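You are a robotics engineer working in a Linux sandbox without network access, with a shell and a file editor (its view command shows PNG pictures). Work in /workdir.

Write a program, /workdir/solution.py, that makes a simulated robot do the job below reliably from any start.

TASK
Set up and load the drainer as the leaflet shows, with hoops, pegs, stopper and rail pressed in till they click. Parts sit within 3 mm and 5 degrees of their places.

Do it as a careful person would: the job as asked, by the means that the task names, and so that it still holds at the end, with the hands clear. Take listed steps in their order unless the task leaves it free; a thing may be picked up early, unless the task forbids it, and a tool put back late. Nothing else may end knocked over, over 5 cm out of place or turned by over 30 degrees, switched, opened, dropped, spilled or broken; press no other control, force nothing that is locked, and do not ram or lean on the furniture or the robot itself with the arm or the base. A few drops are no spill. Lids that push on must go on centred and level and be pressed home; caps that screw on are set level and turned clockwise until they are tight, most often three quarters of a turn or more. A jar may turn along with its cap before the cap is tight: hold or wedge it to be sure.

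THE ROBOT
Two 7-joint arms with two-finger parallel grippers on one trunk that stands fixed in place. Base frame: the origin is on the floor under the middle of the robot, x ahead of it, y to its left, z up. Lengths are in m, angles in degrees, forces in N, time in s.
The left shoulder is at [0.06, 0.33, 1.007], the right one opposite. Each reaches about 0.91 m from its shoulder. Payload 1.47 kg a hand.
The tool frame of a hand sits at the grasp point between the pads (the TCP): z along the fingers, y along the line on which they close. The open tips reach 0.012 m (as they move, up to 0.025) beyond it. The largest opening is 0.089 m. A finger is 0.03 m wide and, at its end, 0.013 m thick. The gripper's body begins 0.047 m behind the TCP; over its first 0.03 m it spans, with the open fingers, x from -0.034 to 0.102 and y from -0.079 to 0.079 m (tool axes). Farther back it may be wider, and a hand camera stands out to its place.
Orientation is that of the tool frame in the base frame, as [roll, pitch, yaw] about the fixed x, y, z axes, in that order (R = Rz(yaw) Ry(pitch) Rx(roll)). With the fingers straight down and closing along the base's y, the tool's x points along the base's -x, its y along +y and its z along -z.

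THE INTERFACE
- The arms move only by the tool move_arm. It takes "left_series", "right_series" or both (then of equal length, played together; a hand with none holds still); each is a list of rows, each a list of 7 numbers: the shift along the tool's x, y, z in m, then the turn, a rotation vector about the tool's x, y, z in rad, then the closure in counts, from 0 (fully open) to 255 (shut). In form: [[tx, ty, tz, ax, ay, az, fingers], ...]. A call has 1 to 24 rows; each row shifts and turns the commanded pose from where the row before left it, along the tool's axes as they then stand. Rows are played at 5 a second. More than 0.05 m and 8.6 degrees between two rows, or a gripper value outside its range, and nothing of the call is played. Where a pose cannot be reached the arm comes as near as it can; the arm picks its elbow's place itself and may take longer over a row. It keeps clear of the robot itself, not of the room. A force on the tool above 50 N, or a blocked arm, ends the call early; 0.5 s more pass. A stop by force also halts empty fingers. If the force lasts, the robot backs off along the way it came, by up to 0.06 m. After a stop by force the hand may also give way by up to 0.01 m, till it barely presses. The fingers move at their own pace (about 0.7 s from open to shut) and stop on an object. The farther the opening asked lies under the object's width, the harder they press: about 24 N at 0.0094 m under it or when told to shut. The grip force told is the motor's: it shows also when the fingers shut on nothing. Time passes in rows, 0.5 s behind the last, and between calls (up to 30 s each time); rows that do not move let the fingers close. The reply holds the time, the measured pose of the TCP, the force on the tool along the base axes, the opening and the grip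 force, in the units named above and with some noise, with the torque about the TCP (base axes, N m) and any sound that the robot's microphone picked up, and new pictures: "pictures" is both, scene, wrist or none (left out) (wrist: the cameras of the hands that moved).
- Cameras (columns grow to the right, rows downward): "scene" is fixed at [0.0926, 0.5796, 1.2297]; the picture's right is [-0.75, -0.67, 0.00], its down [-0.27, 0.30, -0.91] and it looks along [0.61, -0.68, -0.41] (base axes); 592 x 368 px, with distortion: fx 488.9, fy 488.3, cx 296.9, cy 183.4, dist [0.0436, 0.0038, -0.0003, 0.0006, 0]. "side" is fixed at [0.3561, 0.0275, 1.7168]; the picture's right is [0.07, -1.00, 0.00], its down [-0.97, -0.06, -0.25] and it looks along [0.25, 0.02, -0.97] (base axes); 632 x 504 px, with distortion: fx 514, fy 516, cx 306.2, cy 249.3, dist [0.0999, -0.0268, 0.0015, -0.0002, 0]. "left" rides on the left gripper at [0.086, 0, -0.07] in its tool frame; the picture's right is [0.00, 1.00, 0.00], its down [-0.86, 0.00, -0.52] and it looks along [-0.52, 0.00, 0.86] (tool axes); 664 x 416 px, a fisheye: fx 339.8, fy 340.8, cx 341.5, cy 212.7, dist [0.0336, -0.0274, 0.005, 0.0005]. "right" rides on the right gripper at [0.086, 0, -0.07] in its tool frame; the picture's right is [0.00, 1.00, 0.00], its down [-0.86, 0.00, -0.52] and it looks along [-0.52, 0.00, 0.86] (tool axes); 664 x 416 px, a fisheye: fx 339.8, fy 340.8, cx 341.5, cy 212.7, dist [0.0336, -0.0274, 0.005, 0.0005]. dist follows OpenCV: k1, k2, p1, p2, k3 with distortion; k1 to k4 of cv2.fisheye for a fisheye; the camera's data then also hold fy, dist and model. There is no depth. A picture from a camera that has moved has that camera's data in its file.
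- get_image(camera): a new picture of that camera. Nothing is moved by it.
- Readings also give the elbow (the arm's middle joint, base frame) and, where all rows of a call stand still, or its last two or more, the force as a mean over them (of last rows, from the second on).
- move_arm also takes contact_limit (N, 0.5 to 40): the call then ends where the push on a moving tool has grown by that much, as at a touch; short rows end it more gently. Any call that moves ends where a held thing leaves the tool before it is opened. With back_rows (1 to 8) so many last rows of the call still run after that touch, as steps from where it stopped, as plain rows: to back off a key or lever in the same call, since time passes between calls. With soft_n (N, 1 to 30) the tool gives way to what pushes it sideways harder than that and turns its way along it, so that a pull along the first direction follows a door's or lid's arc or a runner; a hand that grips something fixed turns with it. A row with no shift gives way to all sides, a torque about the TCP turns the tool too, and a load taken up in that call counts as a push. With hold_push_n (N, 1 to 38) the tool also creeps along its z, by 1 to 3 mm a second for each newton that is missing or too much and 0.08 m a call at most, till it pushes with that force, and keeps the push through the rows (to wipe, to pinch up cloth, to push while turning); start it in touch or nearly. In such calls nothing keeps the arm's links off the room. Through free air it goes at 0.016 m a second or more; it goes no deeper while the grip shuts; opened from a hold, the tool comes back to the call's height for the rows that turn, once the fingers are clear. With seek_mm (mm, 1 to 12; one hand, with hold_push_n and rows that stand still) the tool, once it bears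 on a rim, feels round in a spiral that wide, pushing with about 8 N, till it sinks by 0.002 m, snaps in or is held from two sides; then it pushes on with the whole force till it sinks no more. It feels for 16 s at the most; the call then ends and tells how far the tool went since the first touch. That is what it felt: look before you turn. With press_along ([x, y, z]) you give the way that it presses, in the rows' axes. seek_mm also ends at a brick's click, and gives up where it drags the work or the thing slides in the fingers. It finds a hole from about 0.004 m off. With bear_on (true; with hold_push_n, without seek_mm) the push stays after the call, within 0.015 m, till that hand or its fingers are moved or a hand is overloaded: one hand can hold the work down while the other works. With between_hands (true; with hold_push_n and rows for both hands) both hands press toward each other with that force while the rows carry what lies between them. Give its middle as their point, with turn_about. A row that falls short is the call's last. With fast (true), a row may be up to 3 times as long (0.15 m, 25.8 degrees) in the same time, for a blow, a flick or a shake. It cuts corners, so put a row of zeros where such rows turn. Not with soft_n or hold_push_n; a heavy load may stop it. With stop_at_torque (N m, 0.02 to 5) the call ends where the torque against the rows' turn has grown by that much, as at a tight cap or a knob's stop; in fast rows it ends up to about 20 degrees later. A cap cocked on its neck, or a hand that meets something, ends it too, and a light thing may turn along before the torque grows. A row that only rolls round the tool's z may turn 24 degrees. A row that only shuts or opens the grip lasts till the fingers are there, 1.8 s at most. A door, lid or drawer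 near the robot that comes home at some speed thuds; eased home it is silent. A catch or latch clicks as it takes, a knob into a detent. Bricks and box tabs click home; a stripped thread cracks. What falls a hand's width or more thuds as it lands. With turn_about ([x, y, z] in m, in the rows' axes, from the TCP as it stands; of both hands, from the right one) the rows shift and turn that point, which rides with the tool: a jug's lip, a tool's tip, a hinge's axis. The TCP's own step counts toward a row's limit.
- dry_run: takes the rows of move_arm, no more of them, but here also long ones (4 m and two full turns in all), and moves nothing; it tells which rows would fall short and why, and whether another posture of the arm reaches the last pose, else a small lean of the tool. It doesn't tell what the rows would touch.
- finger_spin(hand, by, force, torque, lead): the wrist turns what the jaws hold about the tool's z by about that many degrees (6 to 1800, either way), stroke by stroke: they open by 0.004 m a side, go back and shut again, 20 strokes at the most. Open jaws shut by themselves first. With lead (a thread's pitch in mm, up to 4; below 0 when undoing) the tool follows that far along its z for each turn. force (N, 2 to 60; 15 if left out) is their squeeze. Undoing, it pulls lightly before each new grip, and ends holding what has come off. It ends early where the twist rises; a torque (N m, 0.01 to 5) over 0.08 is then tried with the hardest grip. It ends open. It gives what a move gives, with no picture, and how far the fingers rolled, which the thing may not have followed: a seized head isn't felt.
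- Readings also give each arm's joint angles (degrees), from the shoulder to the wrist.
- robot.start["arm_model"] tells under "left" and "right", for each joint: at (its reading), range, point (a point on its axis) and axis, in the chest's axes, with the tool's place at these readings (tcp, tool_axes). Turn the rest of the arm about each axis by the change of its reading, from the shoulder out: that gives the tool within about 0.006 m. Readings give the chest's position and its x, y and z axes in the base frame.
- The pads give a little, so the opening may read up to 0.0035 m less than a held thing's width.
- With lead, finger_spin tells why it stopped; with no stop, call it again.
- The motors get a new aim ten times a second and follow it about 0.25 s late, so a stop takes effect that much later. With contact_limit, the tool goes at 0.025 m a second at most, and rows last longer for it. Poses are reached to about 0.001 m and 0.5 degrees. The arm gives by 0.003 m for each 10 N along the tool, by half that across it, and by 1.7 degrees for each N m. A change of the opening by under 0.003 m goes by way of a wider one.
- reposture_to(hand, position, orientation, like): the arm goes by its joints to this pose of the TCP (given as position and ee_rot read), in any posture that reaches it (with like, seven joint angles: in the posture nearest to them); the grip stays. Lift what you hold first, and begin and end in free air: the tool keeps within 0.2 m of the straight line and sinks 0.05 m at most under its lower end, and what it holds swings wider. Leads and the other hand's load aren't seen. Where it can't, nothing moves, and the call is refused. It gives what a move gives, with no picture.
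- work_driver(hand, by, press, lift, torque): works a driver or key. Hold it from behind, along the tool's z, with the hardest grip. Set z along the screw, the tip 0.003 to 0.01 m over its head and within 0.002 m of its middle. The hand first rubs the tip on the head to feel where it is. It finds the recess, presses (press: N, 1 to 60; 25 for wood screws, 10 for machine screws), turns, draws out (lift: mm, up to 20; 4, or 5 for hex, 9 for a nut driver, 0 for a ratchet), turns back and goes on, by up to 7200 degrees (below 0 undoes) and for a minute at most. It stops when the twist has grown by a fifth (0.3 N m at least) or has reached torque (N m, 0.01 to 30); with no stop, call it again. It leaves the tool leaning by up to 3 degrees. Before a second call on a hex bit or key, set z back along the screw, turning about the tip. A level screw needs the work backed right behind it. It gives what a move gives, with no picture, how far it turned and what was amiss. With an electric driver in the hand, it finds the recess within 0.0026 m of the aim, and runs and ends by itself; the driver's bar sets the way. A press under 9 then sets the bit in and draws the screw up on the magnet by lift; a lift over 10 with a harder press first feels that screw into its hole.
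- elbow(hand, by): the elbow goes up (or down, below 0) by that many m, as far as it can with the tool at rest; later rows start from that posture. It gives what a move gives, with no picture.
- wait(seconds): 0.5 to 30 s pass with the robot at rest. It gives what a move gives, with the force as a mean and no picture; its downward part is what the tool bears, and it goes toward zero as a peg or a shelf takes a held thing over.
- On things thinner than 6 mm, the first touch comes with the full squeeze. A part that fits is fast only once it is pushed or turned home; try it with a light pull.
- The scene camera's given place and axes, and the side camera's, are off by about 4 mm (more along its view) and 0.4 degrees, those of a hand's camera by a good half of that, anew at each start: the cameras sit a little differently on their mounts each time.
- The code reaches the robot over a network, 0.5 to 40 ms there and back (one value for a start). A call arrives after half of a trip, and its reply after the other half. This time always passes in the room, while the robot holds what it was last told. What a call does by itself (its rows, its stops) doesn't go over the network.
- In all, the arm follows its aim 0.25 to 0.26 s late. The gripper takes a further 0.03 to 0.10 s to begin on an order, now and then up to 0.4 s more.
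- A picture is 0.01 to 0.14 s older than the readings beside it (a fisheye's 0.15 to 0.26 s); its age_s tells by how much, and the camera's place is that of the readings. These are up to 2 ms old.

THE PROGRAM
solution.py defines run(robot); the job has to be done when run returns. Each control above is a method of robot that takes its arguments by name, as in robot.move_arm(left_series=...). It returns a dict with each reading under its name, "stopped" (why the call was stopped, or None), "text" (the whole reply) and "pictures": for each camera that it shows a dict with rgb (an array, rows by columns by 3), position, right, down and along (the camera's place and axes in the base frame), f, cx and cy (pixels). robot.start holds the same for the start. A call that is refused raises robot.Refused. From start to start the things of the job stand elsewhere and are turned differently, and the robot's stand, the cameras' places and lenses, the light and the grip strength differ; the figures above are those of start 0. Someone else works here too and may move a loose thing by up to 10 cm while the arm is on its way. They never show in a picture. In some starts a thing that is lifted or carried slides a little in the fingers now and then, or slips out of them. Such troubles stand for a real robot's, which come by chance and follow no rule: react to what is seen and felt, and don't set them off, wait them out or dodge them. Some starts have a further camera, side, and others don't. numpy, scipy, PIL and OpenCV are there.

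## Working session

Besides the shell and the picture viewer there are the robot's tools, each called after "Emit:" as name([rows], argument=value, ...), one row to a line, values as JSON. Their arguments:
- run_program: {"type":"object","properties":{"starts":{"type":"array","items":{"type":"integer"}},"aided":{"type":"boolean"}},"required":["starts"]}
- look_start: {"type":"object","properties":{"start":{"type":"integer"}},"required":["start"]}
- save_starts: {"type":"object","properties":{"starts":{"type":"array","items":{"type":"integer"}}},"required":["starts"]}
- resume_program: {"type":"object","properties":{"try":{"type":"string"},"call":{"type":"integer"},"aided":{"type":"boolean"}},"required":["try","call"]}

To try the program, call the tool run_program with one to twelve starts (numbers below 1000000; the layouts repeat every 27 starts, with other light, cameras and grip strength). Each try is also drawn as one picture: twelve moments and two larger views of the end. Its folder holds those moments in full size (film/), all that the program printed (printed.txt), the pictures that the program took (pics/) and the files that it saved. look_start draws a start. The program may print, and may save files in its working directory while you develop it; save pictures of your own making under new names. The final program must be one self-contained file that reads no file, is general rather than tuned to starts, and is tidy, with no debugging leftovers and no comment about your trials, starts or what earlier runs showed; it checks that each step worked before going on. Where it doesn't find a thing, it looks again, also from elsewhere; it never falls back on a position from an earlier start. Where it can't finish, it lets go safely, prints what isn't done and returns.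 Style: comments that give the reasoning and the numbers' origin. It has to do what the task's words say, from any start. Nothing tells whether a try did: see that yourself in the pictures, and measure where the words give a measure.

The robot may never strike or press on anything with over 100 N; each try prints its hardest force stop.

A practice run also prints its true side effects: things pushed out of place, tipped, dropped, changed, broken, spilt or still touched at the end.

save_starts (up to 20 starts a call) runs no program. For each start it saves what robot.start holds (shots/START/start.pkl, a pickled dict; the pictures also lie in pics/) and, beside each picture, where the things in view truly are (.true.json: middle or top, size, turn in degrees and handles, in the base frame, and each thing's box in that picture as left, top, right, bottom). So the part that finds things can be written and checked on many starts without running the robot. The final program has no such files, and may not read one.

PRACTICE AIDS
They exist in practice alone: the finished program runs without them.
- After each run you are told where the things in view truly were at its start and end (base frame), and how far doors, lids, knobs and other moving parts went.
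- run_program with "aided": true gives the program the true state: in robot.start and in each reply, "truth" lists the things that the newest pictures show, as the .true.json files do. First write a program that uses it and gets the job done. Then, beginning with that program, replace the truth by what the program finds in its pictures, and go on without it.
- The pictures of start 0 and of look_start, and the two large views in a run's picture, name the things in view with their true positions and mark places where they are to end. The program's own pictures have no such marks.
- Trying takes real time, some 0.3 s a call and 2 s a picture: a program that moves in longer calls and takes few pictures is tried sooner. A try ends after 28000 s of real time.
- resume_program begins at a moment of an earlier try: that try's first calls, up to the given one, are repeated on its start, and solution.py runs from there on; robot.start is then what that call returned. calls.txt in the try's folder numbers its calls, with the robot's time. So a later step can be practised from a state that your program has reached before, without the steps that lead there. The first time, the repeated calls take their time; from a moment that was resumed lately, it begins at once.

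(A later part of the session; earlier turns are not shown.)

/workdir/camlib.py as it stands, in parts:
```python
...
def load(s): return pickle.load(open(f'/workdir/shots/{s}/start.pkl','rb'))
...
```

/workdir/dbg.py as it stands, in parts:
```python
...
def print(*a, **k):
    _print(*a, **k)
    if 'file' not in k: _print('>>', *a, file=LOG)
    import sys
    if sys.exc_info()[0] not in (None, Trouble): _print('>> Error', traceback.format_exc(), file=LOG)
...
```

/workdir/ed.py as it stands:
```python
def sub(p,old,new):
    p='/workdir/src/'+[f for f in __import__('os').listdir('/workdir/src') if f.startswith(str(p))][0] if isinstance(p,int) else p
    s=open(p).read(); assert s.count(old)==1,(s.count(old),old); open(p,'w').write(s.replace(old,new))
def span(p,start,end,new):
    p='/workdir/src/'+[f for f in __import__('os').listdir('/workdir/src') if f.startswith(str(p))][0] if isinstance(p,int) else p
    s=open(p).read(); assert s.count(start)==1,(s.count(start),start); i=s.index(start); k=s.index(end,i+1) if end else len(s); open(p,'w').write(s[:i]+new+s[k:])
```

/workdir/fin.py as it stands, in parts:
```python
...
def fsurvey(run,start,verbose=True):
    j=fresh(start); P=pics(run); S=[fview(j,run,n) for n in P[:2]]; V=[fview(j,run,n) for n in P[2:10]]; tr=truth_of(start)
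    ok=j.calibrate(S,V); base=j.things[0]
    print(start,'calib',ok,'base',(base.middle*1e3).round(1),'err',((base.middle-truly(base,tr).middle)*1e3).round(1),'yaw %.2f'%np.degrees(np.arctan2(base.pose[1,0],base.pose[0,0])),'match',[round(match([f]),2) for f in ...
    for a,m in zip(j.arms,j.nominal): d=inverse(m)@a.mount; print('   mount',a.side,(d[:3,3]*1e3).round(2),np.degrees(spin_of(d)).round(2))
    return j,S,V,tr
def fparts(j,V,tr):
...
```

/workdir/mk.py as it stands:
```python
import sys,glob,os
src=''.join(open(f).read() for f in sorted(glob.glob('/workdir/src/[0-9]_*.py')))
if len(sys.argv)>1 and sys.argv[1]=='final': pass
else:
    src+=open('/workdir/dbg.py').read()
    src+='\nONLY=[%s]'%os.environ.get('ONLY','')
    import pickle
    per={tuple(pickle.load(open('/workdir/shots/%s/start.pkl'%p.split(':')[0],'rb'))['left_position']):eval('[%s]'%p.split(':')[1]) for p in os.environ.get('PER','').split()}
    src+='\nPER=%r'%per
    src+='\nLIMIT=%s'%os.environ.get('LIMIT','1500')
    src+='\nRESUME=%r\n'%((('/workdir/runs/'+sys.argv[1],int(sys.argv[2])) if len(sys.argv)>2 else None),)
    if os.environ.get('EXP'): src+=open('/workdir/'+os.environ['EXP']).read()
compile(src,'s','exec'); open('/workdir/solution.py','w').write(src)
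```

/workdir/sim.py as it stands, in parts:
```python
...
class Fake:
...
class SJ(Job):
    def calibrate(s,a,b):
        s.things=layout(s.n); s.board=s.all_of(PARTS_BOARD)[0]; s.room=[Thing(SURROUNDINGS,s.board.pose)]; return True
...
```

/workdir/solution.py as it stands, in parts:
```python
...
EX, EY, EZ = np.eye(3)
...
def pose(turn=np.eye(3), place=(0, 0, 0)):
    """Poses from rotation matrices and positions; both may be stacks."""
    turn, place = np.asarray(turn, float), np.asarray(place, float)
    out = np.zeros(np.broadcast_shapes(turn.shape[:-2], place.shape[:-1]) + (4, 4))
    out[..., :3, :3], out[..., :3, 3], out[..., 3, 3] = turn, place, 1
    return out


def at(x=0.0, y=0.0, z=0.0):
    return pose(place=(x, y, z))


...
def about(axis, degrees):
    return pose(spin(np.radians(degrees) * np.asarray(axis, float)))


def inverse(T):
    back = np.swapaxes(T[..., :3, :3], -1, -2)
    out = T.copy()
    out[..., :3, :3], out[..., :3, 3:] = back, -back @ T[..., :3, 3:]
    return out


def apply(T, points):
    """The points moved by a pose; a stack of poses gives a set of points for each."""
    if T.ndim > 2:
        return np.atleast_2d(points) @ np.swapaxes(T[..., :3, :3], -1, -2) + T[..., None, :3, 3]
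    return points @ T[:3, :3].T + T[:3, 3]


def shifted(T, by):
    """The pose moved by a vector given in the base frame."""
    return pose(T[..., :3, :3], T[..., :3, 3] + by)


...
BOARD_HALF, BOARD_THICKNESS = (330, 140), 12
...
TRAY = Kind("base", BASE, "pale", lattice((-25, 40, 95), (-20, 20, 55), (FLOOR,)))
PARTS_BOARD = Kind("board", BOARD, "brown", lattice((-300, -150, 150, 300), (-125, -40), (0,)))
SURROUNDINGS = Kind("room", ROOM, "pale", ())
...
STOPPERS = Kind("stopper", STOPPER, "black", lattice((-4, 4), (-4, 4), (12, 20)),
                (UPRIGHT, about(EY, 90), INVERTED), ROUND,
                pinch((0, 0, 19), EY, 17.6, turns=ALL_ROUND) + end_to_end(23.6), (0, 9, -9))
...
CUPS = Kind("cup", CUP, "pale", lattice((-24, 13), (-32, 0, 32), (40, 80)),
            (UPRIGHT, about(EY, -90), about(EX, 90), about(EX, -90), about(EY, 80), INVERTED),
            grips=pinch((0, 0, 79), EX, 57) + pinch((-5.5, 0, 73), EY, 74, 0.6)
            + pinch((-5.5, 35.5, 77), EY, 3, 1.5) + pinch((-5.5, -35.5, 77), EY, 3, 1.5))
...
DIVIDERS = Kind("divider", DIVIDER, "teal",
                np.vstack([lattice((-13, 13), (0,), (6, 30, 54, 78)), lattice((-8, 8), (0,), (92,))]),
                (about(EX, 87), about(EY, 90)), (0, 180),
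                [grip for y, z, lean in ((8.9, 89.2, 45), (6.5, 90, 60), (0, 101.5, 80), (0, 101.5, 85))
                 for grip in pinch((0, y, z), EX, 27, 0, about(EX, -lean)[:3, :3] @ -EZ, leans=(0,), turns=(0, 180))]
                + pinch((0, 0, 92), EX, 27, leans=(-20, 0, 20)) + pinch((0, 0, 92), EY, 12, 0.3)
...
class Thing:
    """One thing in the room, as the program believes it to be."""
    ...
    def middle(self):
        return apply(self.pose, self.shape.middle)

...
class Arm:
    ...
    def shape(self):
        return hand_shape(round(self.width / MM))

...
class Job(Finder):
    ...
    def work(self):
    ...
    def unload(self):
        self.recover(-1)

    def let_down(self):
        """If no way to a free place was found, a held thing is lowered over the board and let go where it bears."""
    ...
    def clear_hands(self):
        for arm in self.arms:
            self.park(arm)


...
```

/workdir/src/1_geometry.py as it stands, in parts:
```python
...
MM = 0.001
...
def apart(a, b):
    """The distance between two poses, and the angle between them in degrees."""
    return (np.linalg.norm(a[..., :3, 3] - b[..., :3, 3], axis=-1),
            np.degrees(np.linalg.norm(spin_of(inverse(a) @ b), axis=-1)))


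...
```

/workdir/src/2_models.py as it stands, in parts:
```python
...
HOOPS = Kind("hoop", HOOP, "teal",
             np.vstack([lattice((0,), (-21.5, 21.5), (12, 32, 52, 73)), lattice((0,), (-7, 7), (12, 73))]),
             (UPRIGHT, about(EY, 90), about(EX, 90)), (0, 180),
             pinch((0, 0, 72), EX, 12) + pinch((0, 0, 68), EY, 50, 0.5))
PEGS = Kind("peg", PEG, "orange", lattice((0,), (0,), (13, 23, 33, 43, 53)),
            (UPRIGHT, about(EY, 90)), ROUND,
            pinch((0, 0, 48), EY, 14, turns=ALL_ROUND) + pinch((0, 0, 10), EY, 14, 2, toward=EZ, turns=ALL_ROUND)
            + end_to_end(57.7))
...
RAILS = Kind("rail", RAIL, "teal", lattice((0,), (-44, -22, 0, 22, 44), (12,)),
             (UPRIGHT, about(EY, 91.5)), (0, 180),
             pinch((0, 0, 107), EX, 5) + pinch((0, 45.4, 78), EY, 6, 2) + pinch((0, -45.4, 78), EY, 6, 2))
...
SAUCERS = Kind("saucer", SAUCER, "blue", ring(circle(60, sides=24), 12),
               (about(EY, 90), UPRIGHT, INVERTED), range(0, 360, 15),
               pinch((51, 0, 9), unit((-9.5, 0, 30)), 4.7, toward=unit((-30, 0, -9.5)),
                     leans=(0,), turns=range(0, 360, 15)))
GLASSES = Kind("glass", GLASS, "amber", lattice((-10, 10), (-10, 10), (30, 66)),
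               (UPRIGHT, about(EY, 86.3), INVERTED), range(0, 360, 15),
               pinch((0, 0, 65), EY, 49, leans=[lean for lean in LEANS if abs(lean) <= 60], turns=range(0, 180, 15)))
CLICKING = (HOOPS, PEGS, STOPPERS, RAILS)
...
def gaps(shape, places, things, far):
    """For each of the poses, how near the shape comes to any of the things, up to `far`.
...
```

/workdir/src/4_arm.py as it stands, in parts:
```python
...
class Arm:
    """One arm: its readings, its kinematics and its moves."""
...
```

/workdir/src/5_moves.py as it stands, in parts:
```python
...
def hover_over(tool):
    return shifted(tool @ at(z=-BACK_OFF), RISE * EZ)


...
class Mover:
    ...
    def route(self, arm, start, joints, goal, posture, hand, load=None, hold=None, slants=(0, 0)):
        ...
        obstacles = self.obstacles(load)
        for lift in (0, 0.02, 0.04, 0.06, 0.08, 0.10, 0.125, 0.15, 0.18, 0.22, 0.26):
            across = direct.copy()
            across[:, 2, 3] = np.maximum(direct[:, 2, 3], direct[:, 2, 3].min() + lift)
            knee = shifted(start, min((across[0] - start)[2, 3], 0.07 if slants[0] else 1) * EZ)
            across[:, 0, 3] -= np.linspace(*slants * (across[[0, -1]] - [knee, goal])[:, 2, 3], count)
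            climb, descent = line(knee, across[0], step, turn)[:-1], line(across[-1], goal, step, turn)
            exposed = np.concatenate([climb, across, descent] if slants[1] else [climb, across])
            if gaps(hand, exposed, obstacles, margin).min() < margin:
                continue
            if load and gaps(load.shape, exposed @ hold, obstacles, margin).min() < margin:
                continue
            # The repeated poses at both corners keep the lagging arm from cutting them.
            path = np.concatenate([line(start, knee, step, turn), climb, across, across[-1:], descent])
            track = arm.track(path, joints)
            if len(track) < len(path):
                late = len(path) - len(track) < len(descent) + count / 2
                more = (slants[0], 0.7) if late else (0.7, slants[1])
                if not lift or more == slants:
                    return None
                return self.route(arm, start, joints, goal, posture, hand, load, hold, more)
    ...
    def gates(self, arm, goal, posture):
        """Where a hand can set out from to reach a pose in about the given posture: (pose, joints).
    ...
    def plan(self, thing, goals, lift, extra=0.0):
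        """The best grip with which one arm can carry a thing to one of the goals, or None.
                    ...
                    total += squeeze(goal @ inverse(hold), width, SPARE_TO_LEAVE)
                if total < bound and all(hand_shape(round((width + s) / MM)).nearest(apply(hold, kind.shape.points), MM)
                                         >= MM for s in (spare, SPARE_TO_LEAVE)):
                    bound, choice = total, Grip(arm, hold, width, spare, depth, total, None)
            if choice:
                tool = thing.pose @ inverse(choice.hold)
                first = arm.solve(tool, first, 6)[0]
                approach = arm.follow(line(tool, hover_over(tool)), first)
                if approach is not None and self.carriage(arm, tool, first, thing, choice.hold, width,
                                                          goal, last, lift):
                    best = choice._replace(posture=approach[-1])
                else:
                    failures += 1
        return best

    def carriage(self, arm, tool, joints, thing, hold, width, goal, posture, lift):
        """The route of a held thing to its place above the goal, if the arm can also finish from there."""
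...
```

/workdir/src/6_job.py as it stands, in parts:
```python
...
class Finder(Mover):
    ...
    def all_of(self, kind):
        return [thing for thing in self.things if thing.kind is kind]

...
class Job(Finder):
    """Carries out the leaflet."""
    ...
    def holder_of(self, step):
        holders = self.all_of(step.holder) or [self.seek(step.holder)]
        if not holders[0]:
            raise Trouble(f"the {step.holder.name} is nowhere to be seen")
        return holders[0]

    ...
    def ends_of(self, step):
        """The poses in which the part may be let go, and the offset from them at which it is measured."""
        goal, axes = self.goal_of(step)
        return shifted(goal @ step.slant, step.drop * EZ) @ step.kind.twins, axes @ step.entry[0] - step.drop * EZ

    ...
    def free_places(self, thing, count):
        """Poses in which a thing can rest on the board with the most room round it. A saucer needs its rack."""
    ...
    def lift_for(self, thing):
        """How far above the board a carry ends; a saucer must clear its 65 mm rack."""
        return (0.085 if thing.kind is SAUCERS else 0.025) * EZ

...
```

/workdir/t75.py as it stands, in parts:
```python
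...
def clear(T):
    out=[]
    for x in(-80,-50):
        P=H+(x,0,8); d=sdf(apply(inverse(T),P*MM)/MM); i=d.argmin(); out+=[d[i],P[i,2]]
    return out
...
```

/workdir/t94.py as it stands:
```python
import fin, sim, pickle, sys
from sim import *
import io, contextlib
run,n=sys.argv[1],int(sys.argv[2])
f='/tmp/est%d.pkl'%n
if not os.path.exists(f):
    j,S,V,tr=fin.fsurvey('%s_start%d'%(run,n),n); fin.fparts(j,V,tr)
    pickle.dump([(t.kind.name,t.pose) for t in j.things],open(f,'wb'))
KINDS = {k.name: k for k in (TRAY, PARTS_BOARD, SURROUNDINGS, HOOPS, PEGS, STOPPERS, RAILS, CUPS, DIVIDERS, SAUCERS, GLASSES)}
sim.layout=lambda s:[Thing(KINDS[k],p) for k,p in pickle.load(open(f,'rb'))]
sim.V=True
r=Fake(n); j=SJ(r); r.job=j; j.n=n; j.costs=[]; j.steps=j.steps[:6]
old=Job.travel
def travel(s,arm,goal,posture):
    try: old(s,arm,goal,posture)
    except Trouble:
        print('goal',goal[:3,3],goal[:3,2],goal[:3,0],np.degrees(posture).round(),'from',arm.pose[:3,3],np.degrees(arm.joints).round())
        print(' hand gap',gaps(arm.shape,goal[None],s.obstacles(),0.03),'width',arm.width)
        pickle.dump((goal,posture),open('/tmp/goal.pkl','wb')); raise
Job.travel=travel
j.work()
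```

```bash
cd /workdir; export OMP_NUM_THREADS=1 OPENBLAS_NUM_THREADS=1; python3 - <<'E'
from ed import *
sub(5, """            if gaps(hand, exposed, obstacles, margin).min() < margin:
                continue
            if load and gaps(load.shape, exposed @ hold, obstacles, margin).min() < margin:
                continue
""", """            # A slant ends at the goal, where a grip is planned with only 8 mm of room.
            needed = np.minimum(margin, 8 * MM + apart(exposed, goal)[0] / 4) if slants[1] else margin
            if np.any(gaps(hand, exposed, obstacles, margin) < needed):
                continue
            if load and np.any(gaps(load.shape, exposed @ hold, obstacles, margin) < needed):
                continue
""")
sub(5, """                if approach is not None and self.carriage(arm, tool, first, thing, choice.hold, width,
                                                          goal, last, lift):
""", """                # The way to the grip is nearly always open, so it is worked out only after a setback.
                if (approach is not None and self.carriage(arm, tool, first, thing, choice.hold, width, goal, last, lift)
                        and (not self.setbacks or any(self.gates(arm, hover_over(tool), approach[-1])))):
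""")
E
awk 'length>120 {print FILENAME": "FNR}' src/*.py; cat dev.py | head -12; timeout 280 python3 t94.py 062 212 2>&1 | cut -c1-260 | tail -n +6
```

```text
src/5_moves.py: 300
import sys,glob,pickle,time,types,os
import numpy as np, cv2
def build(extra=''):
    src=''.join(open(f).read() for f in sorted(glob.glob('/workdir/src/[0-9]_*.py')))
    return src+extra
exec(compile(build(),'sol','exec'))
def save(name,rgb): cv2.imwrite('/workdir/v/'+name,np.ascontiguousarray(np.clip(rgb,0,255).astype(np.uint8)[...,::-1]))
class FArm:
    def __init__(s,n): s.name=n; s.mount=np.eye(4)
class FThing:
    def __init__(s,name,shape,pose_): s.name,s.shape,s.pose=name,shape,pose_
    @property
   stopper right cost 3.9 w18+12 tool z[ 0.17  0.3  -0.94] x[0.47 0.81 0.34] q[ -9  67   7  46  14  60 -72] -> z [-0.17  0.3  -0.94] x [-0.47  0.82  0.34] [  -6   42   19   82    7   64 -114] obs 2 [-0.06  0.34  0.12] 0.33 t255 rep 3
```

```bash
cd /workdir; export OMP_NUM_THREADS=1 OPENBLAS_NUM_THREADS=1; python3 - <<'E'
from ed import *
sub(5, """                if (approach is not None and self.carriage(arm, tool, first, thing, choice.hold, width, goal, last, lift)
                        and (not self.setbacks or any(self.gates(arm, hover_over(tool), approach[-1])))):
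""", """                if (approach is not None
                        and self.carriage(arm, tool, first, thing, choice.hold, width, goal, last, lift)
                        and (not self.setbacks or any(self.gates(arm, hover_over(tool), approach[-1])))):
""")
E
awk 'length>120 {print FILENAME": "FNR}' src/*.py
cat > t95.py <<'E'
"""Kinematic Monte Carlo: noisy estimates, loose things shoved by up to 10 cm."""
import sim, sys
from sim import *
sim.V=False
base_layout=sim.layout
def run(n,seed):
    rng=np.random.default_rng(seed); S=base_layout(n); note=[]
    board=[t for t in S if t.kind is PARTS_BOARD][0]; room=Thing(SURROUNDINGS,board.pose)
    for t in S:
        if t.kind in (STOPPERS,CUPS,DIVIDERS) and rng.random()<0.6:
            first=t.pose
            for _ in range(40):
                a=rng.uniform(0,2*np.pi); d=rng.uniform(0.03,0.1); m=apply(first,t.shape.middle)
                P=at(*m+d*np.array([np.cos(a),np.sin(a),0]))@about(EZ,rng.uniform(-20,20))@at(*-m)@first
                loc=apply(inverse(board.pose)@P,t.shape.corners); on=(np.abs(loc[:,:2])<np.array(BOARD_HALF)*MM).all(1)
                if not on.all() and on.any(): continue
                P=shifted(P,(-loc[:,2].min()-(0 if on.all() else 0.012))*EZ)
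                if P[0,3]<0.51 or P[0,3]>0.83: continue
                if gaps(t.shape,shifted(P,5*MM*EZ)[None],[o for o in S+[room] if o is not t],4*MM)[0]<4*MM: continue
                t.pose=P; note.append('%s%s'%(t.kind.name,t.middle.round(3))); break
    off=rng.normal(size=3)*1.2*MM
    for t in S: t.pose=shifted(t.pose,off+rng.normal(size=3)*(0.5,0.5,0.2)*MM)
    sim.layout=lambda s:S
    t0=time.time(); r=Fake(n); j=SJ(r); r.job=j; j.n=n; j.costs=[]
    j.find_again=lambda *a:None
    if 'all' not in sys.argv:
        for s in j.steps[:5]:
            p=[t for t in S if t.kind is s.kind and t not in [x.part for x in j.steps]][0]
            b=[t for t in S if t.kind is TRAY][0]; p.pose=b.pose@s.place; s.part=p; j.holders[p]=b
        j.tales={frozenset(j.holders):0}; j.steps=j.steps[:9]
    try: j.work(); j.unload(); j.let_down(); j.clear_hands()
    except Trouble as e: print('TROUBLE',e)
    print(n,seed,'done',sum(bool(s.part) for s in j.steps),'/',len(j.steps),'cpu %.0f'%(time.time()-t0),*j.costs,*note,flush=True)
if __name__=='__main__':
    a,b=int(sys.argv[1]),int(sys.argv[2])
    for seed in range(a,b): run(seed%27,seed)
E
timeout 200 python3 t95.py 0 3 2>&1 | cut -c1-250; python3 mk.py final; cp solution.py final_v3.py; (nice -n 19 timeout 2400 python3 t95.py 3 200 > /tmp/mc1.txt 2>&1 &)
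```

```text
0 0 done 9 / 9 cpu 13 stoR0.8 raiR0.0 cupR1.2 divR3.3 divider[ 0.62 -0.13  0.76]
1 1 done 9 / 9 cpu 59 stoR1.8 raiR0.1 cupR1.4 divR2.9 cup[ 0.69 -0.35  0.8 ] stopper[ 0.63 -0.33  0.76]
2 2 done 9 / 9 cpu 22 stoL2.1 raiR0.0 cupR1.4 divR2.4 cup[ 0.73 -0.21  0.8 ] divider[ 0.56 -0.11  0.76]
```

Emit:
run_program(starts=[220,221,222,223,224,225,226,281,228,239])

```text
start 220: the program ran to its end; ended at 1142 s after 445 calls; force stops 0; side effects: none; picture: runs/064_start220/film.png
truly, at the start (base frame, m): drainer base middle [0.701, -0.055, 0.767], turned -90.0 degrees; hooked cutlery cup middle [0.68, -0.32, 0.796], turned 119.0 degrees; cup divider middle [0.794, -0.345, 0.756], turned -34.0 degrees; saucer middle [0.716, 0.141, 0.813], turned -90.0 degrees; saucer middle [0.716, 0.206, 0.813], turned -90.0 degrees; amber tea glass middle [0.571, 0.135, 0.788], turned -90.0 degrees; amber tea glass middle [0.571, 0.225, 0.788], turned -90.0 degrees; saucer hoop middle [0.561, 0.055, 0.791], turned -90.0 degrees; saucer hoop middle [0.561, 0.01, 0.791], turned -90.0 degrees; saucer hoop middle [0.561, -0.035, 0.791], turned -90.0 degrees; orange peg middle [0.561, -0.085, 0.781], turned -90.0 degrees; orange peg middle [0.561, -0.13, 0.781], turned -90.0 degrees; black drain stopper middle [0.536, -0.297, 0.764], turned -15.0 degrees; steel rail middle [0.711, -0.24, 0.812], turned -90.0 degrees
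truly, at the end (base frame, m): drainer base middle [0.701, -0.056, 0.767], turned -90.0 degrees; hooked cutlery cup middle [0.716, -0.152, 0.831], turned -90.0 degrees; cup divider middle [0.716, -0.145, 0.841], turned 91.0 degrees; saucer middle [0.701, 0.041, 0.833], turned -6.0 degrees; saucer middle [0.701, 0.011, 0.833], turned -8.0 degrees; amber tea glass middle [0.737, -0.063, 0.796], turned -120.0 degrees; amber tea glass middle [0.666, -0.066, 0.796], turned -118.0 degrees; saucer hoop middle [0.701, -0.006, 0.799], turned -90.0 degrees; saucer hoop middle [0.701, 0.024, 0.799], turned -90.0 degrees; saucer hoop middle [0.701, 0.054, 0.799], turned -90.0 degrees; orange peg middle [0.736, -0.064, 0.789], turned -90.0 degrees; orange peg middle [0.666, -0.064, 0.789], turned -86.0 degrees; black drain stopper middle [0.65, -0.131, 0.772], turned 15.0 degrees; steel rail middle [0.717, -0.173, 0.82], turned -90.0 degrees; red checked tea towel middle [0.69, 0.438, 0.759]; yellow dish cloth middle [0.746, -0.514, 0.762]
divider: no grip on the divider was within reach
divider: no grip on the divider was within reach
divider: no grip on the divider was within reach
divider: no grip on the divider was within reach
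divider: no grip on the divider was within reach
divider: no grip on the divider was within reach
divider: no grip on the divider was within reach
divider: the divider has left the right hand
The drainer is set up and loaded.

start 221: the program ran to its end; ended at 847 s after 395 calls; force stops 0; side effects: none; picture: runs/064_start221/film.png
truly, at the start (base frame, m): drainer base middle [0.701, -0.055, 0.767], turned -90.0 degrees; hooked cutlery cup middle [0.623, -0.302, 0.796], turned -175.0 degrees; cup divider middle [0.544, -0.328, 0.756], turned 55.0 degrees; saucer middle [0.716, 0.141, 0.813], turned -90.0 degrees; saucer middle [0.716, 0.206, 0.813], turned -90.0 degrees; amber tea glass middle [0.571, 0.135, 0.788], turned -90.0 degrees; amber tea glass middle [0.571, 0.225, 0.788], turned -90.0 degrees; saucer hoop middle [0.561, 0.055, 0.791], turned -90.0 degrees; saucer hoop middle [0.561, 0.01, 0.791], turned -90.0 degrees; saucer hoop middle [0.561, -0.035, 0.791], turned -90.0 degrees; orange peg middle [0.561, -0.085, 0.781], turned -90.0 degrees; orange peg middle [0.561, -0.13, 0.781], turned -90.0 degrees; black drain stopper middle [0.773, -0.294, 0.764], turned -155.0 degrees; steel rail middle [0.711, -0.24, 0.812], turned -90.0 degrees; brown parts board middle [0.656, -0.055, 0.778], turned -90.0 degrees
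truly, at the end (base frame, m): drainer base middle [0.701, -0.055, 0.767], turned -90.0 degrees; hooked cutlery cup middle [0.716, -0.151, 0.831], turned -90.0 degrees; cup divider middle [0.716, -0.144, 0.841], turned 90.0 degrees; saucer middle [0.701, 0.042, 0.833], turned -12.0 degrees; saucer middle [0.701, 0.012, 0.833], turned -11.0 degrees; amber tea glass middle [0.737, -0.063, 0.796], turned -119.0 degrees; amber tea glass middle [0.666, -0.063, 0.796], turned -119.0 degrees; saucer hoop middle [0.701, -0.005, 0.799], turned -91.0 degrees; saucer hoop middle [0.701, 0.025, 0.799], turned -90.0 degrees; saucer hoop middle [0.701, 0.055, 0.799], turned -90.0 degrees; orange peg middle [0.736, -0.063, 0.789], turned -91.0 degrees; orange peg middle [0.666, -0.063, 0.789], turned -86.0 degrees; black drain stopper middle [0.649, -0.13, 0.772], turned -95.0 degrees; steel rail middle [0.716, -0.172, 0.82], turned -90.0 degrees; red checked tea towel middle [0.69, 0.438, 0.759]; yellow dish cloth middle [0.746, -0.514, 0.762]
divider: a part has come unclicked
The drainer is set up and loaded.

start 222: the program ran to its end; ended at 890 s after 420 calls; force stops 0; side effects: none; picture: runs/064_start222/film.png
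truly, at the start (base frame, m): drainer base middle [0.701, -0.005, 0.767], turned -90.0 degrees; hooked cutlery cup middle [0.811, -0.285, 0.793], turned -119.0 degrees; cup divider middle [0.566, -0.32, 0.756], turned -55.0 degrees; saucer middle [0.716, 0.191, 0.813], turned -90.0 degrees; saucer middle [0.716, 0.256, 0.813], turned -90.0 degrees; amber tea glass middle [0.571, 0.185, 0.788], turned -90.0 degrees; amber tea glass middle [0.571, 0.275, 0.788], turned -90.0 degrees; saucer hoop middle [0.561, 0.105, 0.791], turned -90.0 degrees; saucer hoop middle [0.561, 0.06, 0.791], turned -90.0 degrees; saucer hoop middle [0.561, 0.015, 0.791], turned -90.0 degrees; orange peg middle [0.561, -0.035, 0.781], turned -90.0 degrees; orange peg middle [0.561, -0.08, 0.781], turned -90.0 degrees; black drain stopper middle [0.717, -0.296, 0.764], turned -118.0 degrees; steel rail middle [0.711, -0.19, 0.812], turned -90.0 degrees; yellow dish cloth middle [0.746, -0.464, 0.762]; brown parts board middle [0.656, -0.005, 0.778], turned -90.0 degrees
truly, at the end (base frame, m): drainer base middle [0.701, -0.005, 0.767], turned -90.0 degrees; hooked cutlery cup middle [0.715, -0.101, 0.831], turned -90.0 degrees; cup divider middle [0.715, -0.094, 0.841], turned 90.0 degrees; saucer middle [0.701, 0.092, 0.833], turned -14.0 degrees; saucer middle [0.701, 0.062, 0.833], turned -10.0 degrees; amber tea glass middle [0.737, -0.013, 0.796], turned -106.0 degrees; amber tea glass middle [0.666, -0.013, 0.796], turned -105.0 degrees; saucer hoop middle [0.701, 0.045, 0.799], turned -90.0 degrees; saucer hoop middle [0.701, 0.075, 0.799], turned -90.0 degrees; saucer hoop middle [0.701, 0.105, 0.799], turned -90.0 degrees; orange peg middle [0.666, -0.013, 0.789], turned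 -85.0 degrees; orange peg middle [0.736, -0.013, 0.789], turned -60.0 degrees; black drain stopper middle [0.649, -0.08, 0.772], turned -87.0 degrees; steel rail middle [0.716, -0.122, 0.82], turned -90.0 degrees; red checked tea towel middle [0.69, 0.488, 0.759]; yellow dish cloth middle [0.746, -0.464, 0.762]
cup: the cup has unclicked a part
cup: the cup has left the right hand
The drainer is set up and loaded.

start 223: the program ran to its end; ended at 826 s after 425 calls; force stops 0; side effects: none; picture: runs/064_start223/film.png
truly, at the start (base frame, m): drainer base middle [0.701, -0.005, 0.767], turned -90.0 degrees; hooked cutlery cup middle [0.711, -0.276, 0.796], turned -90.0 degrees; cup divider middle [0.575, -0.174, 0.756], turned 63.0 degrees; saucer middle [0.716, 0.191, 0.813], turned -90.0 degrees; saucer middle [0.716, 0.256, 0.813], turned -90.0 degrees; amber tea glass middle [0.571, 0.185, 0.788], turned -90.0 degrees; amber tea glass middle [0.571, 0.275, 0.788], turned -90.0 degrees; saucer hoop middle [0.561, 0.105, 0.791], turned -90.0 degrees; saucer hoop middle [0.561, 0.06, 0.791], turned -90.0 degrees; saucer hoop middle [0.561, 0.015, 0.791], turned -90.0 degrees; orange peg middle [0.561, -0.035, 0.781], turned -90.0 degrees; orange peg middle [0.561, -0.08, 0.781], turned -90.0 degrees; black drain stopper middle [0.631, -0.196, 0.764], turned -139.0 degrees; steel rail middle [0.711, -0.19, 0.812], turned -90.0 degrees; brown parts board middle [0.656, -0.005, 0.778], turned -90.0 degrees
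truly, at the end (base frame, m): drainer base middle [0.701, -0.005, 0.767], turned -90.0 degrees; hooked cutlery cup middle [0.716, -0.101, 0.831], turned -90.0 degrees; cup divider middle [0.716, -0.096, 0.841], turned 90.0 degrees; saucer middle [0.701, 0.092, 0.833], turned -12.0 degrees; saucer middle [0.701, 0.062, 0.833], turned -12.0 degrees; amber tea glass middle [0.736, -0.013, 0.796], turned -120.0 degrees; amber tea glass middle [0.666, -0.012, 0.796], turned -120.0 degrees; saucer hoop middle [0.701, 0.045, 0.799], turned -89.0 degrees; saucer hoop middle [0.701, 0.075, 0.799], turned -90.0 degrees; saucer hoop middle [0.701, 0.105, 0.799], turned -90.0 degrees; orange peg middle [0.666, -0.013, 0.789], turned -89.0 degrees; orange peg middle [0.736, -0.013, 0.789], turned -59.0 degrees; black drain stopper middle [0.649, -0.08, 0.772], turned -140.0 degrees; steel rail middle [0.716, -0.122, 0.82], turned -90.0 degrees; red checked tea towel middle [0.69, 0.488, 0.759]; yellow dish cloth middle [0.746, -0.464, 0.762]
divider: the divider has unclicked a part
glass: the glass does not sit in its place
The drainer is set up and loaded.

start 224: the program ran to its end; ended at 989 s after 467 calls; force stops 0; side effects: none; picture: runs/064_start224/film.png
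truly, at the start (base frame, m): drainer base middle [0.701, -0.055, 0.767], turned -90.0 degrees; hooked cutlery cup middle [0.729, -0.294, 0.796], turned 89.0 degrees; cup divider middle [0.751, -0.346, 0.756], turned 91.0 degrees; saucer middle [0.716, 0.141, 0.813], turned -90.0 degrees; saucer middle [0.716, 0.206, 0.813], turned -90.0 degrees; amber tea glass middle [0.571, 0.135, 0.788], turned -90.0 degrees; amber tea glass middle [0.571, 0.225, 0.788], turned -90.0 degrees; saucer hoop middle [0.561, 0.055, 0.791], turned -90.0 degrees; saucer hoop middle [0.561, 0.01, 0.791], turned -90.0 degrees; saucer hoop middle [0.561, -0.035, 0.791], turned -90.0 degrees; orange peg middle [0.561, -0.085, 0.781], turned -90.0 degrees; orange peg middle [0.561, -0.13, 0.781], turned -90.0 degrees; black drain stopper middle [0.586, -0.291, 0.764], turned 119.0 degrees; steel rail middle [0.711, -0.24, 0.812], turned -90.0 degrees; brown parts board middle [0.656, -0.055, 0.778], turned -90.0 degrees
truly, at the end (base frame, m): drainer base middle [0.701, -0.055, 0.767], turned -90.0 degrees; hooked cutlery cup middle [0.717, -0.151, 0.831], turned -90.0 degrees; cup divider middle [0.718, -0.144, 0.841], turned 90.0 degrees; saucer middle [0.701, 0.041, 0.833], turned -7.0 degrees; saucer middle [0.701, 0.011, 0.833], turned -10.0 degrees; amber tea glass middle [0.736, -0.065, 0.796], turned -121.0 degrees; amber tea glass middle [0.667, -0.064, 0.796], turned -119.0 degrees; saucer hoop middle [0.701, -0.005, 0.799], turned -90.0 degrees; saucer hoop middle [0.701, 0.025, 0.799], turned -90.0 degrees; saucer hoop middle [0.701, 0.055, 0.799], turned -90.0 degrees; orange peg middle [0.736, -0.063, 0.789], turned -90.0 degrees; orange peg middle [0.666, -0.063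, 0.789], turned -90.0 degrees; black drain stopper middle [0.649, -0.13, 0.772], turned 148.0 degrees; steel rail middle [0.716, -0.172, 0.82], turned -90.0 degrees; red checked tea towel middle [0.69, 0.438, 0.759]; yellow dish cloth middle [0.746, -0.514, 0.762]
cup: the cup was not where it had been
divider: the divider has unclicked a part
The drainer is set up and loaded.

start 225: the program ran to its end; ended at 739 s after 359 calls; force stops 0; side effects: none; picture: runs/064_start225/film.png
truly, at the start (base frame, m): drainer base middle [0.701, -0.005, 0.767], turned -90.0 degrees; hooked cutlery cup middle [0.662, -0.301, 0.796], turned 79.0 degrees; cup divider middle [0.58, -0.168, 0.756], turned -156.0 degrees; saucer middle [0.716, 0.191, 0.813], turned -90.0 degrees; saucer middle [0.716, 0.256, 0.813], turned -90.0 degrees; amber tea glass middle [0.571, 0.185, 0.788], turned -90.0 degrees; amber tea glass middle [0.571, 0.275, 0.788], turned -90.0 degrees; saucer hoop middle [0.561, 0.105, 0.791], turned -90.0 degrees; saucer hoop middle [0.561, 0.06, 0.791], turned -90.0 degrees; saucer hoop middle [0.561, 0.015, 0.791], turned -90.0 degrees; orange peg middle [0.561, -0.035, 0.781], turned -90.0 degrees; orange peg middle [0.561, -0.08, 0.781], turned -90.0 degrees; black drain stopper middle [0.531, -0.07, 0.764], turned -174.0 degrees; steel rail middle [0.711, -0.19, 0.812], turned -90.0 degrees; brown parts board middle [0.656, -0.005, 0.778], turned -90.0 degrees
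truly, at the end (base frame, m): drainer base middle [0.7, -0.005, 0.767], turned -90.0 degrees; hooked cutlery cup middle [0.716, -0.101, 0.831], turned -90.0 degrees; cup divider middle [0.716, -0.095, 0.841], turned 89.0 degrees; saucer middle [0.699, 0.092, 0.833], turned -11.0 degrees; saucer middle [0.7, 0.061, 0.833], turned -9.0 degrees; amber tea glass middle [0.736, -0.013, 0.796], turned -119.0 degrees; amber tea glass middle [0.665, -0.014, 0.796], turned -105.0 degrees; saucer hoop middle [0.7, 0.045, 0.799], turned -90.0 degrees; saucer hoop middle [0.699, 0.075, 0.799], turned -90.0 degrees; saucer hoop middle [0.699, 0.105, 0.799], turned -90.0 degrees; orange peg middle [0.665, -0.013, 0.789], turned -86.0 degrees; orange peg middle [0.735, -0.013, 0.789], turned -59.0 degrees; black drain stopper middle [0.648, -0.08, 0.772], turned -174.0 degrees; steel rail middle [0.716, -0.122, 0.82], turned -90.0 degrees; red checked tea towel middle [0.69, 0.488, 0.759]; yellow dish cloth middle [0.746, -0.464, 0.762]
cup: a part has come unclicked
The drainer is set up and loaded.

start 226: the program ran to its end; ended at 688 s after 347 calls; force stops 0; side effects: none; picture: runs/064_start226/film.png
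truly, at the start (base frame, m): drainer base middle [0.701, 0.095, 0.767], turned -90.0 degrees; hooked cutlery cup middle [0.653, -0.163, 0.796], turned 53.0 degrees; cup divider middle [0.583, -0.073, 0.756], turned -151.0 degrees; saucer middle [0.716, 0.291, 0.813], turned -90.0 degrees; saucer middle [0.716, 0.356, 0.813], turned -90.0 degrees; amber tea glass middle [0.571, 0.285, 0.788], turned -90.0 degrees; amber tea glass middle [0.571, 0.375, 0.788], turned -90.0 degrees; saucer hoop middle [0.561, 0.205, 0.791], turned -90.0 degrees; saucer hoop middle [0.561, 0.16, 0.791], turned -90.0 degrees; saucer hoop middle [0.561, 0.115, 0.791], turned -90.0 degrees; orange peg middle [0.561, 0.065, 0.781], turned -90.0 degrees; orange peg middle [0.561, 0.02, 0.781], turned -90.0 degrees; black drain stopper middle [0.574, -0.191, 0.764], turned 57.0 degrees; steel rail middle [0.711, -0.09, 0.812], turned -90.0 degrees; brown parts board middle [0.656, 0.095, 0.778], turned -90.0 degrees
truly, at the end (base frame, m): drainer base middle [0.701, 0.095, 0.767], turned -90.0 degrees; hooked cutlery cup middle [0.716, -0.001, 0.831], turned -90.0 degrees; cup divider middle [0.716, 0.004, 0.841], turned 90.0 degrees; saucer middle [0.701, 0.192, 0.833], turned -89.0 degrees; saucer middle [0.701, 0.161, 0.833], turned -77.0 degrees; amber tea glass middle [0.736, 0.086, 0.796], turned -105.0 degrees; amber tea glass middle [0.666, 0.087, 0.796], turned -120.0 degrees; saucer hoop middle [0.701, 0.145, 0.799], turned -90.0 degrees; saucer hoop middle [0.701, 0.175, 0.799], turned -90.0 degrees; saucer hoop middle [0.701, 0.205, 0.799], turned -90.0 degrees; orange peg middle [0.666, 0.087, 0.789], turned -90.0 degrees; orange peg middle [0.736, 0.087, 0.789], turned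 -60.0 degrees; black drain stopper middle [0.649, 0.02, 0.772], turned 58.0 degrees; steel rail middle [0.716, -0.022, 0.82], turned -90.0 degrees; red checked tea towel middle [0.69, 0.588, 0.759]; yellow dish cloth middle [0.746, -0.364, 0.762]
The drainer is set up and loaded.

start 281: the program ran to its end; ended at 1244 s after 541 calls; force stops 0; side effects: none; picture: runs/064_start281/film.png
truly, at the start (base frame, m): drainer base middle [0.699, -0.019, 0.767], turned 93.0 degrees; hooked cutlery cup middle [0.689, -0.294, 0.796], turned 6.0 degrees; cup divider middle [0.652, -0.343, 0.758], turned 62.0 degrees; saucer middle [0.716, 0.191, 0.813], turned -90.0 degrees; saucer middle [0.716, 0.256, 0.813], turned -90.0 degrees; amber tea glass middle [0.571, 0.185, 0.788], turned -90.0 degrees; amber tea glass middle [0.571, 0.275, 0.788], turned -90.0 degrees; saucer hoop middle [0.561, 0.105, 0.791], turned -90.0 degrees; saucer hoop middle [0.561, 0.06, 0.791], turned -90.0 degrees; saucer hoop middle [0.561, 0.015, 0.791], turned -90.0 degrees; orange peg middle [0.561, -0.035, 0.781], turned -90.0 degrees; orange peg middle [0.561, -0.08, 0.781], turned -90.0 degrees; black drain stopper middle [0.813, -0.271, 0.752], turned 165.0 degrees; steel rail middle [0.711, -0.19, 0.812], turned -90.0 degrees; brown parts board middle [0.656, -0.005, 0.778], turned -90.0 degrees; yellow dish cloth middle [0.746, -0.464, 0.762]
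truly, at the end (base frame, m): drainer base middle [0.699, -0.019, 0.767], turned 93.0 degrees; hooked cutlery cup middle [0.68, 0.076, 0.831], turned 93.0 degrees; cup divider middle [0.681, 0.07, 0.841], turned -87.0 degrees; saucer middle [0.703, -0.086, 0.833], turned 4.0 degrees; saucer middle [0.704, -0.115, 0.833], turned 2.0 degrees; amber tea glass middle [0.664, -0.014, 0.796], turned -88.0 degrees; amber tea glass middle [0.734, -0.009, 0.796], turned -121.0 degrees; saucer hoop middle [0.703, -0.099, 0.799], turned -87.0 degrees; saucer hoop middle [0.705, -0.129, 0.799], turned -87.0 degrees; saucer hoop middle [0.702, -0.069, 0.799], turned -87.0 degrees; orange peg middle [0.734, -0.009, 0.789], turned -88.0 degrees; orange peg middle [0.664, -0.013, 0.789], turned -87.0 degrees; black drain stopper middle [0.747, 0.059, 0.772], turned -162.0 degrees; steel rail middle [0.678, 0.097, 0.82], turned -87.0 degrees; red checked tea towel middle [0.69, 0.488, 0.759]; yellow dish cloth middle [0.746, -0.464, 0.762]
divider: the hand met something on its way to the divider
divider: the divider has unclicked a part
divider: the divider has left the right hand
glass: the glass has left the left hand
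The drainer is set up and loaded.

start 228: the program ran to its end; ended at 772 s after 378 calls; force stops 0; side effects: none; picture: runs/064_start228/film.png
truly, at the start (base frame, m): drainer base middle [0.701, -0.005, 0.767], turned -90.0 degrees; hooked cutlery cup middle [0.635, -0.267, 0.796], turned 113.0 degrees; cup divider middle [0.553, -0.192, 0.756], turned -79.0 degrees; saucer middle [0.716, 0.191, 0.813], turned -90.0 degrees; saucer middle [0.716, 0.256, 0.813], turned -90.0 degrees; amber tea glass middle [0.571, 0.185, 0.788], turned -90.0 degrees; amber tea glass middle [0.571, 0.275, 0.788], turned -90.0 degrees; saucer hoop middle [0.561, 0.105, 0.791], turned -90.0 degrees; saucer hoop middle [0.561, 0.06, 0.791], turned -90.0 degrees; saucer hoop middle [0.561, 0.015, 0.791], turned -90.0 degrees; orange peg middle [0.561, -0.035, 0.781], turned -90.0 degrees; orange peg middle [0.561, -0.08, 0.781], turned -90.0 degrees; black drain stopper middle [0.527, -0.063, 0.764], turned 148.0 degrees; steel rail middle [0.711, -0.19, 0.812], turned -90.0 degrees; brown parts board middle [0.656, -0.005, 0.778], turned -90.0 degrees
truly, at the end (base frame, m): drainer base middle [0.701, -0.005, 0.767], turned -90.0 degrees; hooked cutlery cup middle [0.715, -0.101, 0.831], turned -90.0 degrees; cup divider middle [0.715, -0.095, 0.841], turned 90.0 degrees; saucer middle [0.7, 0.092, 0.833], turned -10.0 degrees; saucer middle [0.7, 0.061, 0.833], turned -9.0 degrees; amber tea glass middle [0.735, -0.013, 0.796], turned -110.0 degrees; amber tea glass middle [0.666, -0.014, 0.796], turned -120.0 degrees; saucer hoop middle [0.7, 0.045, 0.799], turned -90.0 degrees; saucer hoop middle [0.7, 0.075, 0.799], turned -90.0 degrees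; saucer hoop middle [0.7, 0.105, 0.799], turned -90.0 degrees; orange peg middle [0.666, -0.013, 0.789], turned -89.0 degrees; orange peg middle [0.736, -0.013, 0.789], turned -60.0 degrees; black drain stopper middle [0.649, -0.08, 0.772], turned 148.0 degrees; steel rail middle [0.716, -0.122, 0.82], turned -90.0 degrees; red checked tea towel middle [0.69, 0.488, 0.759]; yellow dish cloth middle [0.746, -0.464, 0.762]
glass: the glass does not sit in its place
The drainer is set up and loaded.

start 239: the program ran to its end; ended at 703 s after 366 calls; force stops 0; side effects: none; picture: runs/064_start239/film.png
truly, at the start (base frame, m): drainer base middle [0.701, -0.105, 0.767], turned -90.0 degrees; hooked cutlery cup middle [0.692, -0.38, 0.796], turned 137.0 degrees; cup divider middle [0.558, -0.418, 0.756], turned 102.0 degrees; saucer middle [0.716, 0.091, 0.813], turned -90.0 degrees; saucer middle [0.716, 0.156, 0.813], turned -90.0 degrees; amber tea glass middle [0.571, 0.085, 0.788], turned -90.0 degrees; amber tea glass middle [0.571, 0.175, 0.788], turned -90.0 degrees; saucer hoop middle [0.561, 0.005, 0.791], turned -90.0 degrees; saucer hoop middle [0.561, -0.04, 0.791], turned -90.0 degrees; saucer hoop middle [0.561, -0.085, 0.791], turned -90.0 degrees; orange peg middle [0.561, -0.135, 0.781], turned -90.0 degrees; orange peg middle [0.561, -0.18, 0.781], turned -90.0 degrees; black drain stopper middle [0.808, -0.341, 0.752], turned -45.0 degrees; steel rail middle [0.711, -0.29, 0.812], turned -90.0 degrees
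truly, at the end (base frame, m): drainer base middle [0.701, -0.106, 0.767], turned -90.0 degrees; hooked cutlery cup middle [0.716, -0.202, 0.831], turned -90.0 degrees; cup divider middle [0.716, -0.195, 0.841], turned 90.0 degrees; saucer middle [0.701, -0.009, 0.833], turned -167.0 degrees; saucer middle [0.701, -0.039, 0.833], turned -176.0 degrees; amber tea glass middle [0.665, -0.113, 0.796], turned -105.0 degrees; amber tea glass middle [0.737, -0.114, 0.796], turned -109.0 degrees; saucer hoop middle [0.701, -0.026, 0.799], turned -90.0 degrees; saucer hoop middle [0.701, -0.056, 0.799], turned -90.0 degrees; saucer hoop middle [0.701, 0.004, 0.799], turned -90.0 degrees; orange peg middle [0.736, -0.114, 0.789], turned -120.0 degrees; orange peg middle [0.666, -0.114, 0.789], turned -88.0 degrees; black drain stopper middle [0.649, -0.181, 0.772], turned -15.0 degrees; steel rail middle [0.716, -0.223, 0.82], turned -90.0 degrees; red checked tea towel middle [0.69, 0.388, 0.759]
The drainer is set up and loaded.
```

```bash
cd /workdir; pkill -f t95.py; grep -c done /tmp/mc1.txt; grep -v "done 9 / 9" /tmp/mc1.txt | cut -c1-220 | uniq -c | head -70
```

```text
20
     10 divider: no grip on the divider was within reach
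      1 3 3 done 8 / 9 cpu 673 stoR0.6 raiR0.0 cupR2.1 cup[ 0.74 -0.2   0.8 ] divider[ 0.61 -0.11  0.76] stopper[ 0.61 -0.23  0.76]
```

View /workdir/runs/064_start220/film.png

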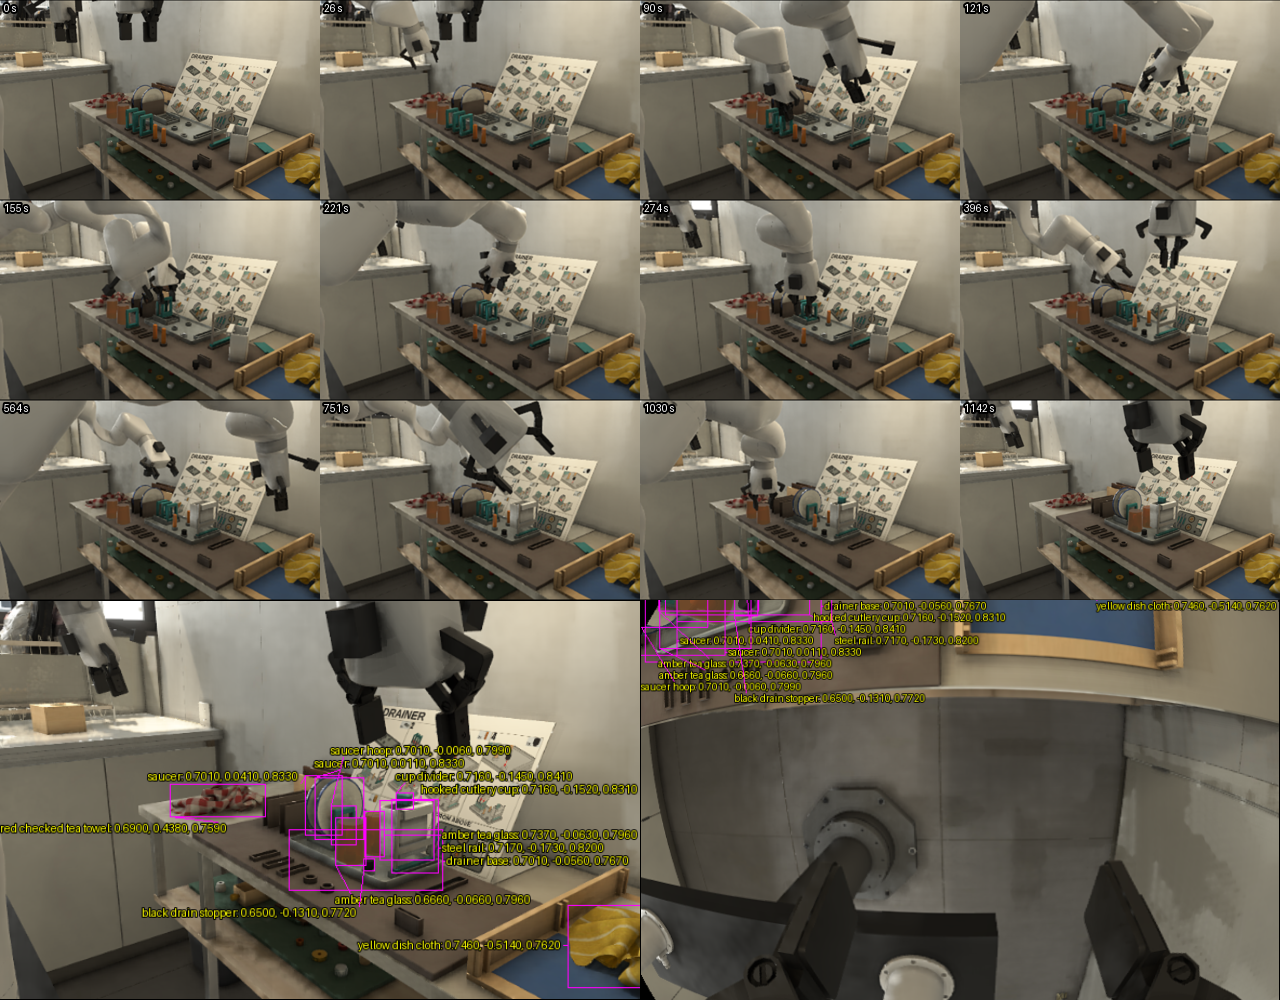

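Emit:
save_starts(starts=[220,281,222,224])

```text
shots/220: start.pkl, pics/000_scene.true.json, pics/000_right.true.json, pics/000_left.true.json, pics/000_side.true.json
shots/281: start.pkl, pics/000_scene.true.json, pics/000_right.true.json, pics/000_left.true.json, pics/000_side.true.json
shots/222: start.pkl, pics/000_scene.true.json, pics/000_right.true.json, pics/000_left.true.json, pics/000_side.true.json
shots/224: start.pkl, pics/000_scene.true.json, pics/000_right.true.json, pics/000_left.true.json, pics/000_side.true.json
```

```bash
cd /workdir; export OMP_NUM_THREADS=1 OPENBLAS_NUM_THREADS=1; cat > t96.py <<'E'
import fin, sim, pickle, sys
from sim import *
run,n=sys.argv[1],int(sys.argv[2])
f='/tmp/est%d.pkl'%n
if not os.path.exists(f):
    j,S,V,tr=fin.fsurvey('%s_start%d'%(run,n),n); fin.fparts(j,V,tr)
    pickle.dump([(t.kind.name,t.pose) for t in j.things],open(f,'wb'))
KINDS = {k.name: k for k in (TRAY, PARTS_BOARD, SURROUNDINGS, HOOPS, PEGS, STOPPERS, RAILS, CUPS, DIVIDERS, SAUCERS, GLASSES)}
def setup(S,n,upto=8):
    sim.layout=lambda s:S; sim.V=False
    r=Fake(n); j=SJ(r); r.job=j; j.n=n; j.costs=[]; j.calibrate(0,0)
    for s in j.steps[:upto]:
        p=[t for t in S if t.kind is s.kind and t not in [x.part for x in j.steps]][0]
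        h=j.holder_of(s); p.pose=h.pose@s.place; s.part=p; j.holders[p]=h
    j.tales={frozenset(t for t in j.holders if t.kind in CLICKING):0}
    return j
def spy(j):
    C=collections.Counter(); oc,of,ocl=Job.carriage,Arm.follow,Job.clearance
    def carriage(s,arm,tool,*a):
        r=oc(s,arm,tool,*a); C['carriage',bool(r)]+=1; return r
    def follow(s,*a):
        r=of(s,*a); C['follow',sys._getframe(1).f_code.co_name,r is not None]+=1; return r
    def clearance(s,*a):
        r=ocl(s,*a); C['clear',r>MM]+=1; return r
    Job.carriage,Arm.follow,Job.clearance=carriage,follow,clearance
    return C
if __name__=='__main__':
    j=setup([Thing(KINDS[k],p) for k,p in pickle.load(open(f,'rb'))],n); C=spy(j)
    d=j.all_of(DIVIDERS)[0]; st=j.steps[8]; print(d.middle,d.pose[:3,:3])
    for sb in (0,1,2,4):
        j.setbacks=sb; C.clear(); t0=time.time(); g=j.plan(d,*j.ends_of(st)); print(sb,'direct',g and (round(g.cost,1),g.width,g.depth),dict(C),'%.0fs'%(time.time()-t0))
        C.clear(); t0=time.time(); P=j.free_places(d,3); g=j.plan(d,P,j.lift_for(d)); print(sb,'aside',len(P),g and (round(g.cost,1),g.width,g.depth),dict(C),'%.0fs'%(time.time()-t0),flush=True)
E
timeout 280 python3 t96.py 064 220 2>&1 | cut -c1-260 | tail -14
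```

```text
    peg [560.5 -84.  779. ] err [-0.5  1.  -2. ] [0.74 0.69]
    divider [ 793.9 -344.8  754.6] err [-0.1  0.2 -1.4] [0.71]
    stopper [ 534.9 -295.9  761.9] err [-1.1  1.1 -2.1] [0.68 0.   0.  ]
[ 0.79 -0.34  0.75] [[ 0.83  0.05 -0.56]
 [-0.56  0.04 -0.83]
 [-0.02  1.    0.06]]
0 direct None {('clear', np.False_): 1106} 1s
0 aside 51 None {('clear', np.False_): 1274} 9s
1 direct None {('clear', np.False_): 1106} 1s
1 aside 51 None {('clear', np.False_): 1274} 7s
2 direct None {('clear', np.False_): 1106} 1s
2 aside 51 None {('clear', np.False_): 1274} 7s
4 direct None {('clear', np.False_): 1106} 1s
4 aside 51 None {('clear', np.False_): 1274} 7s
```

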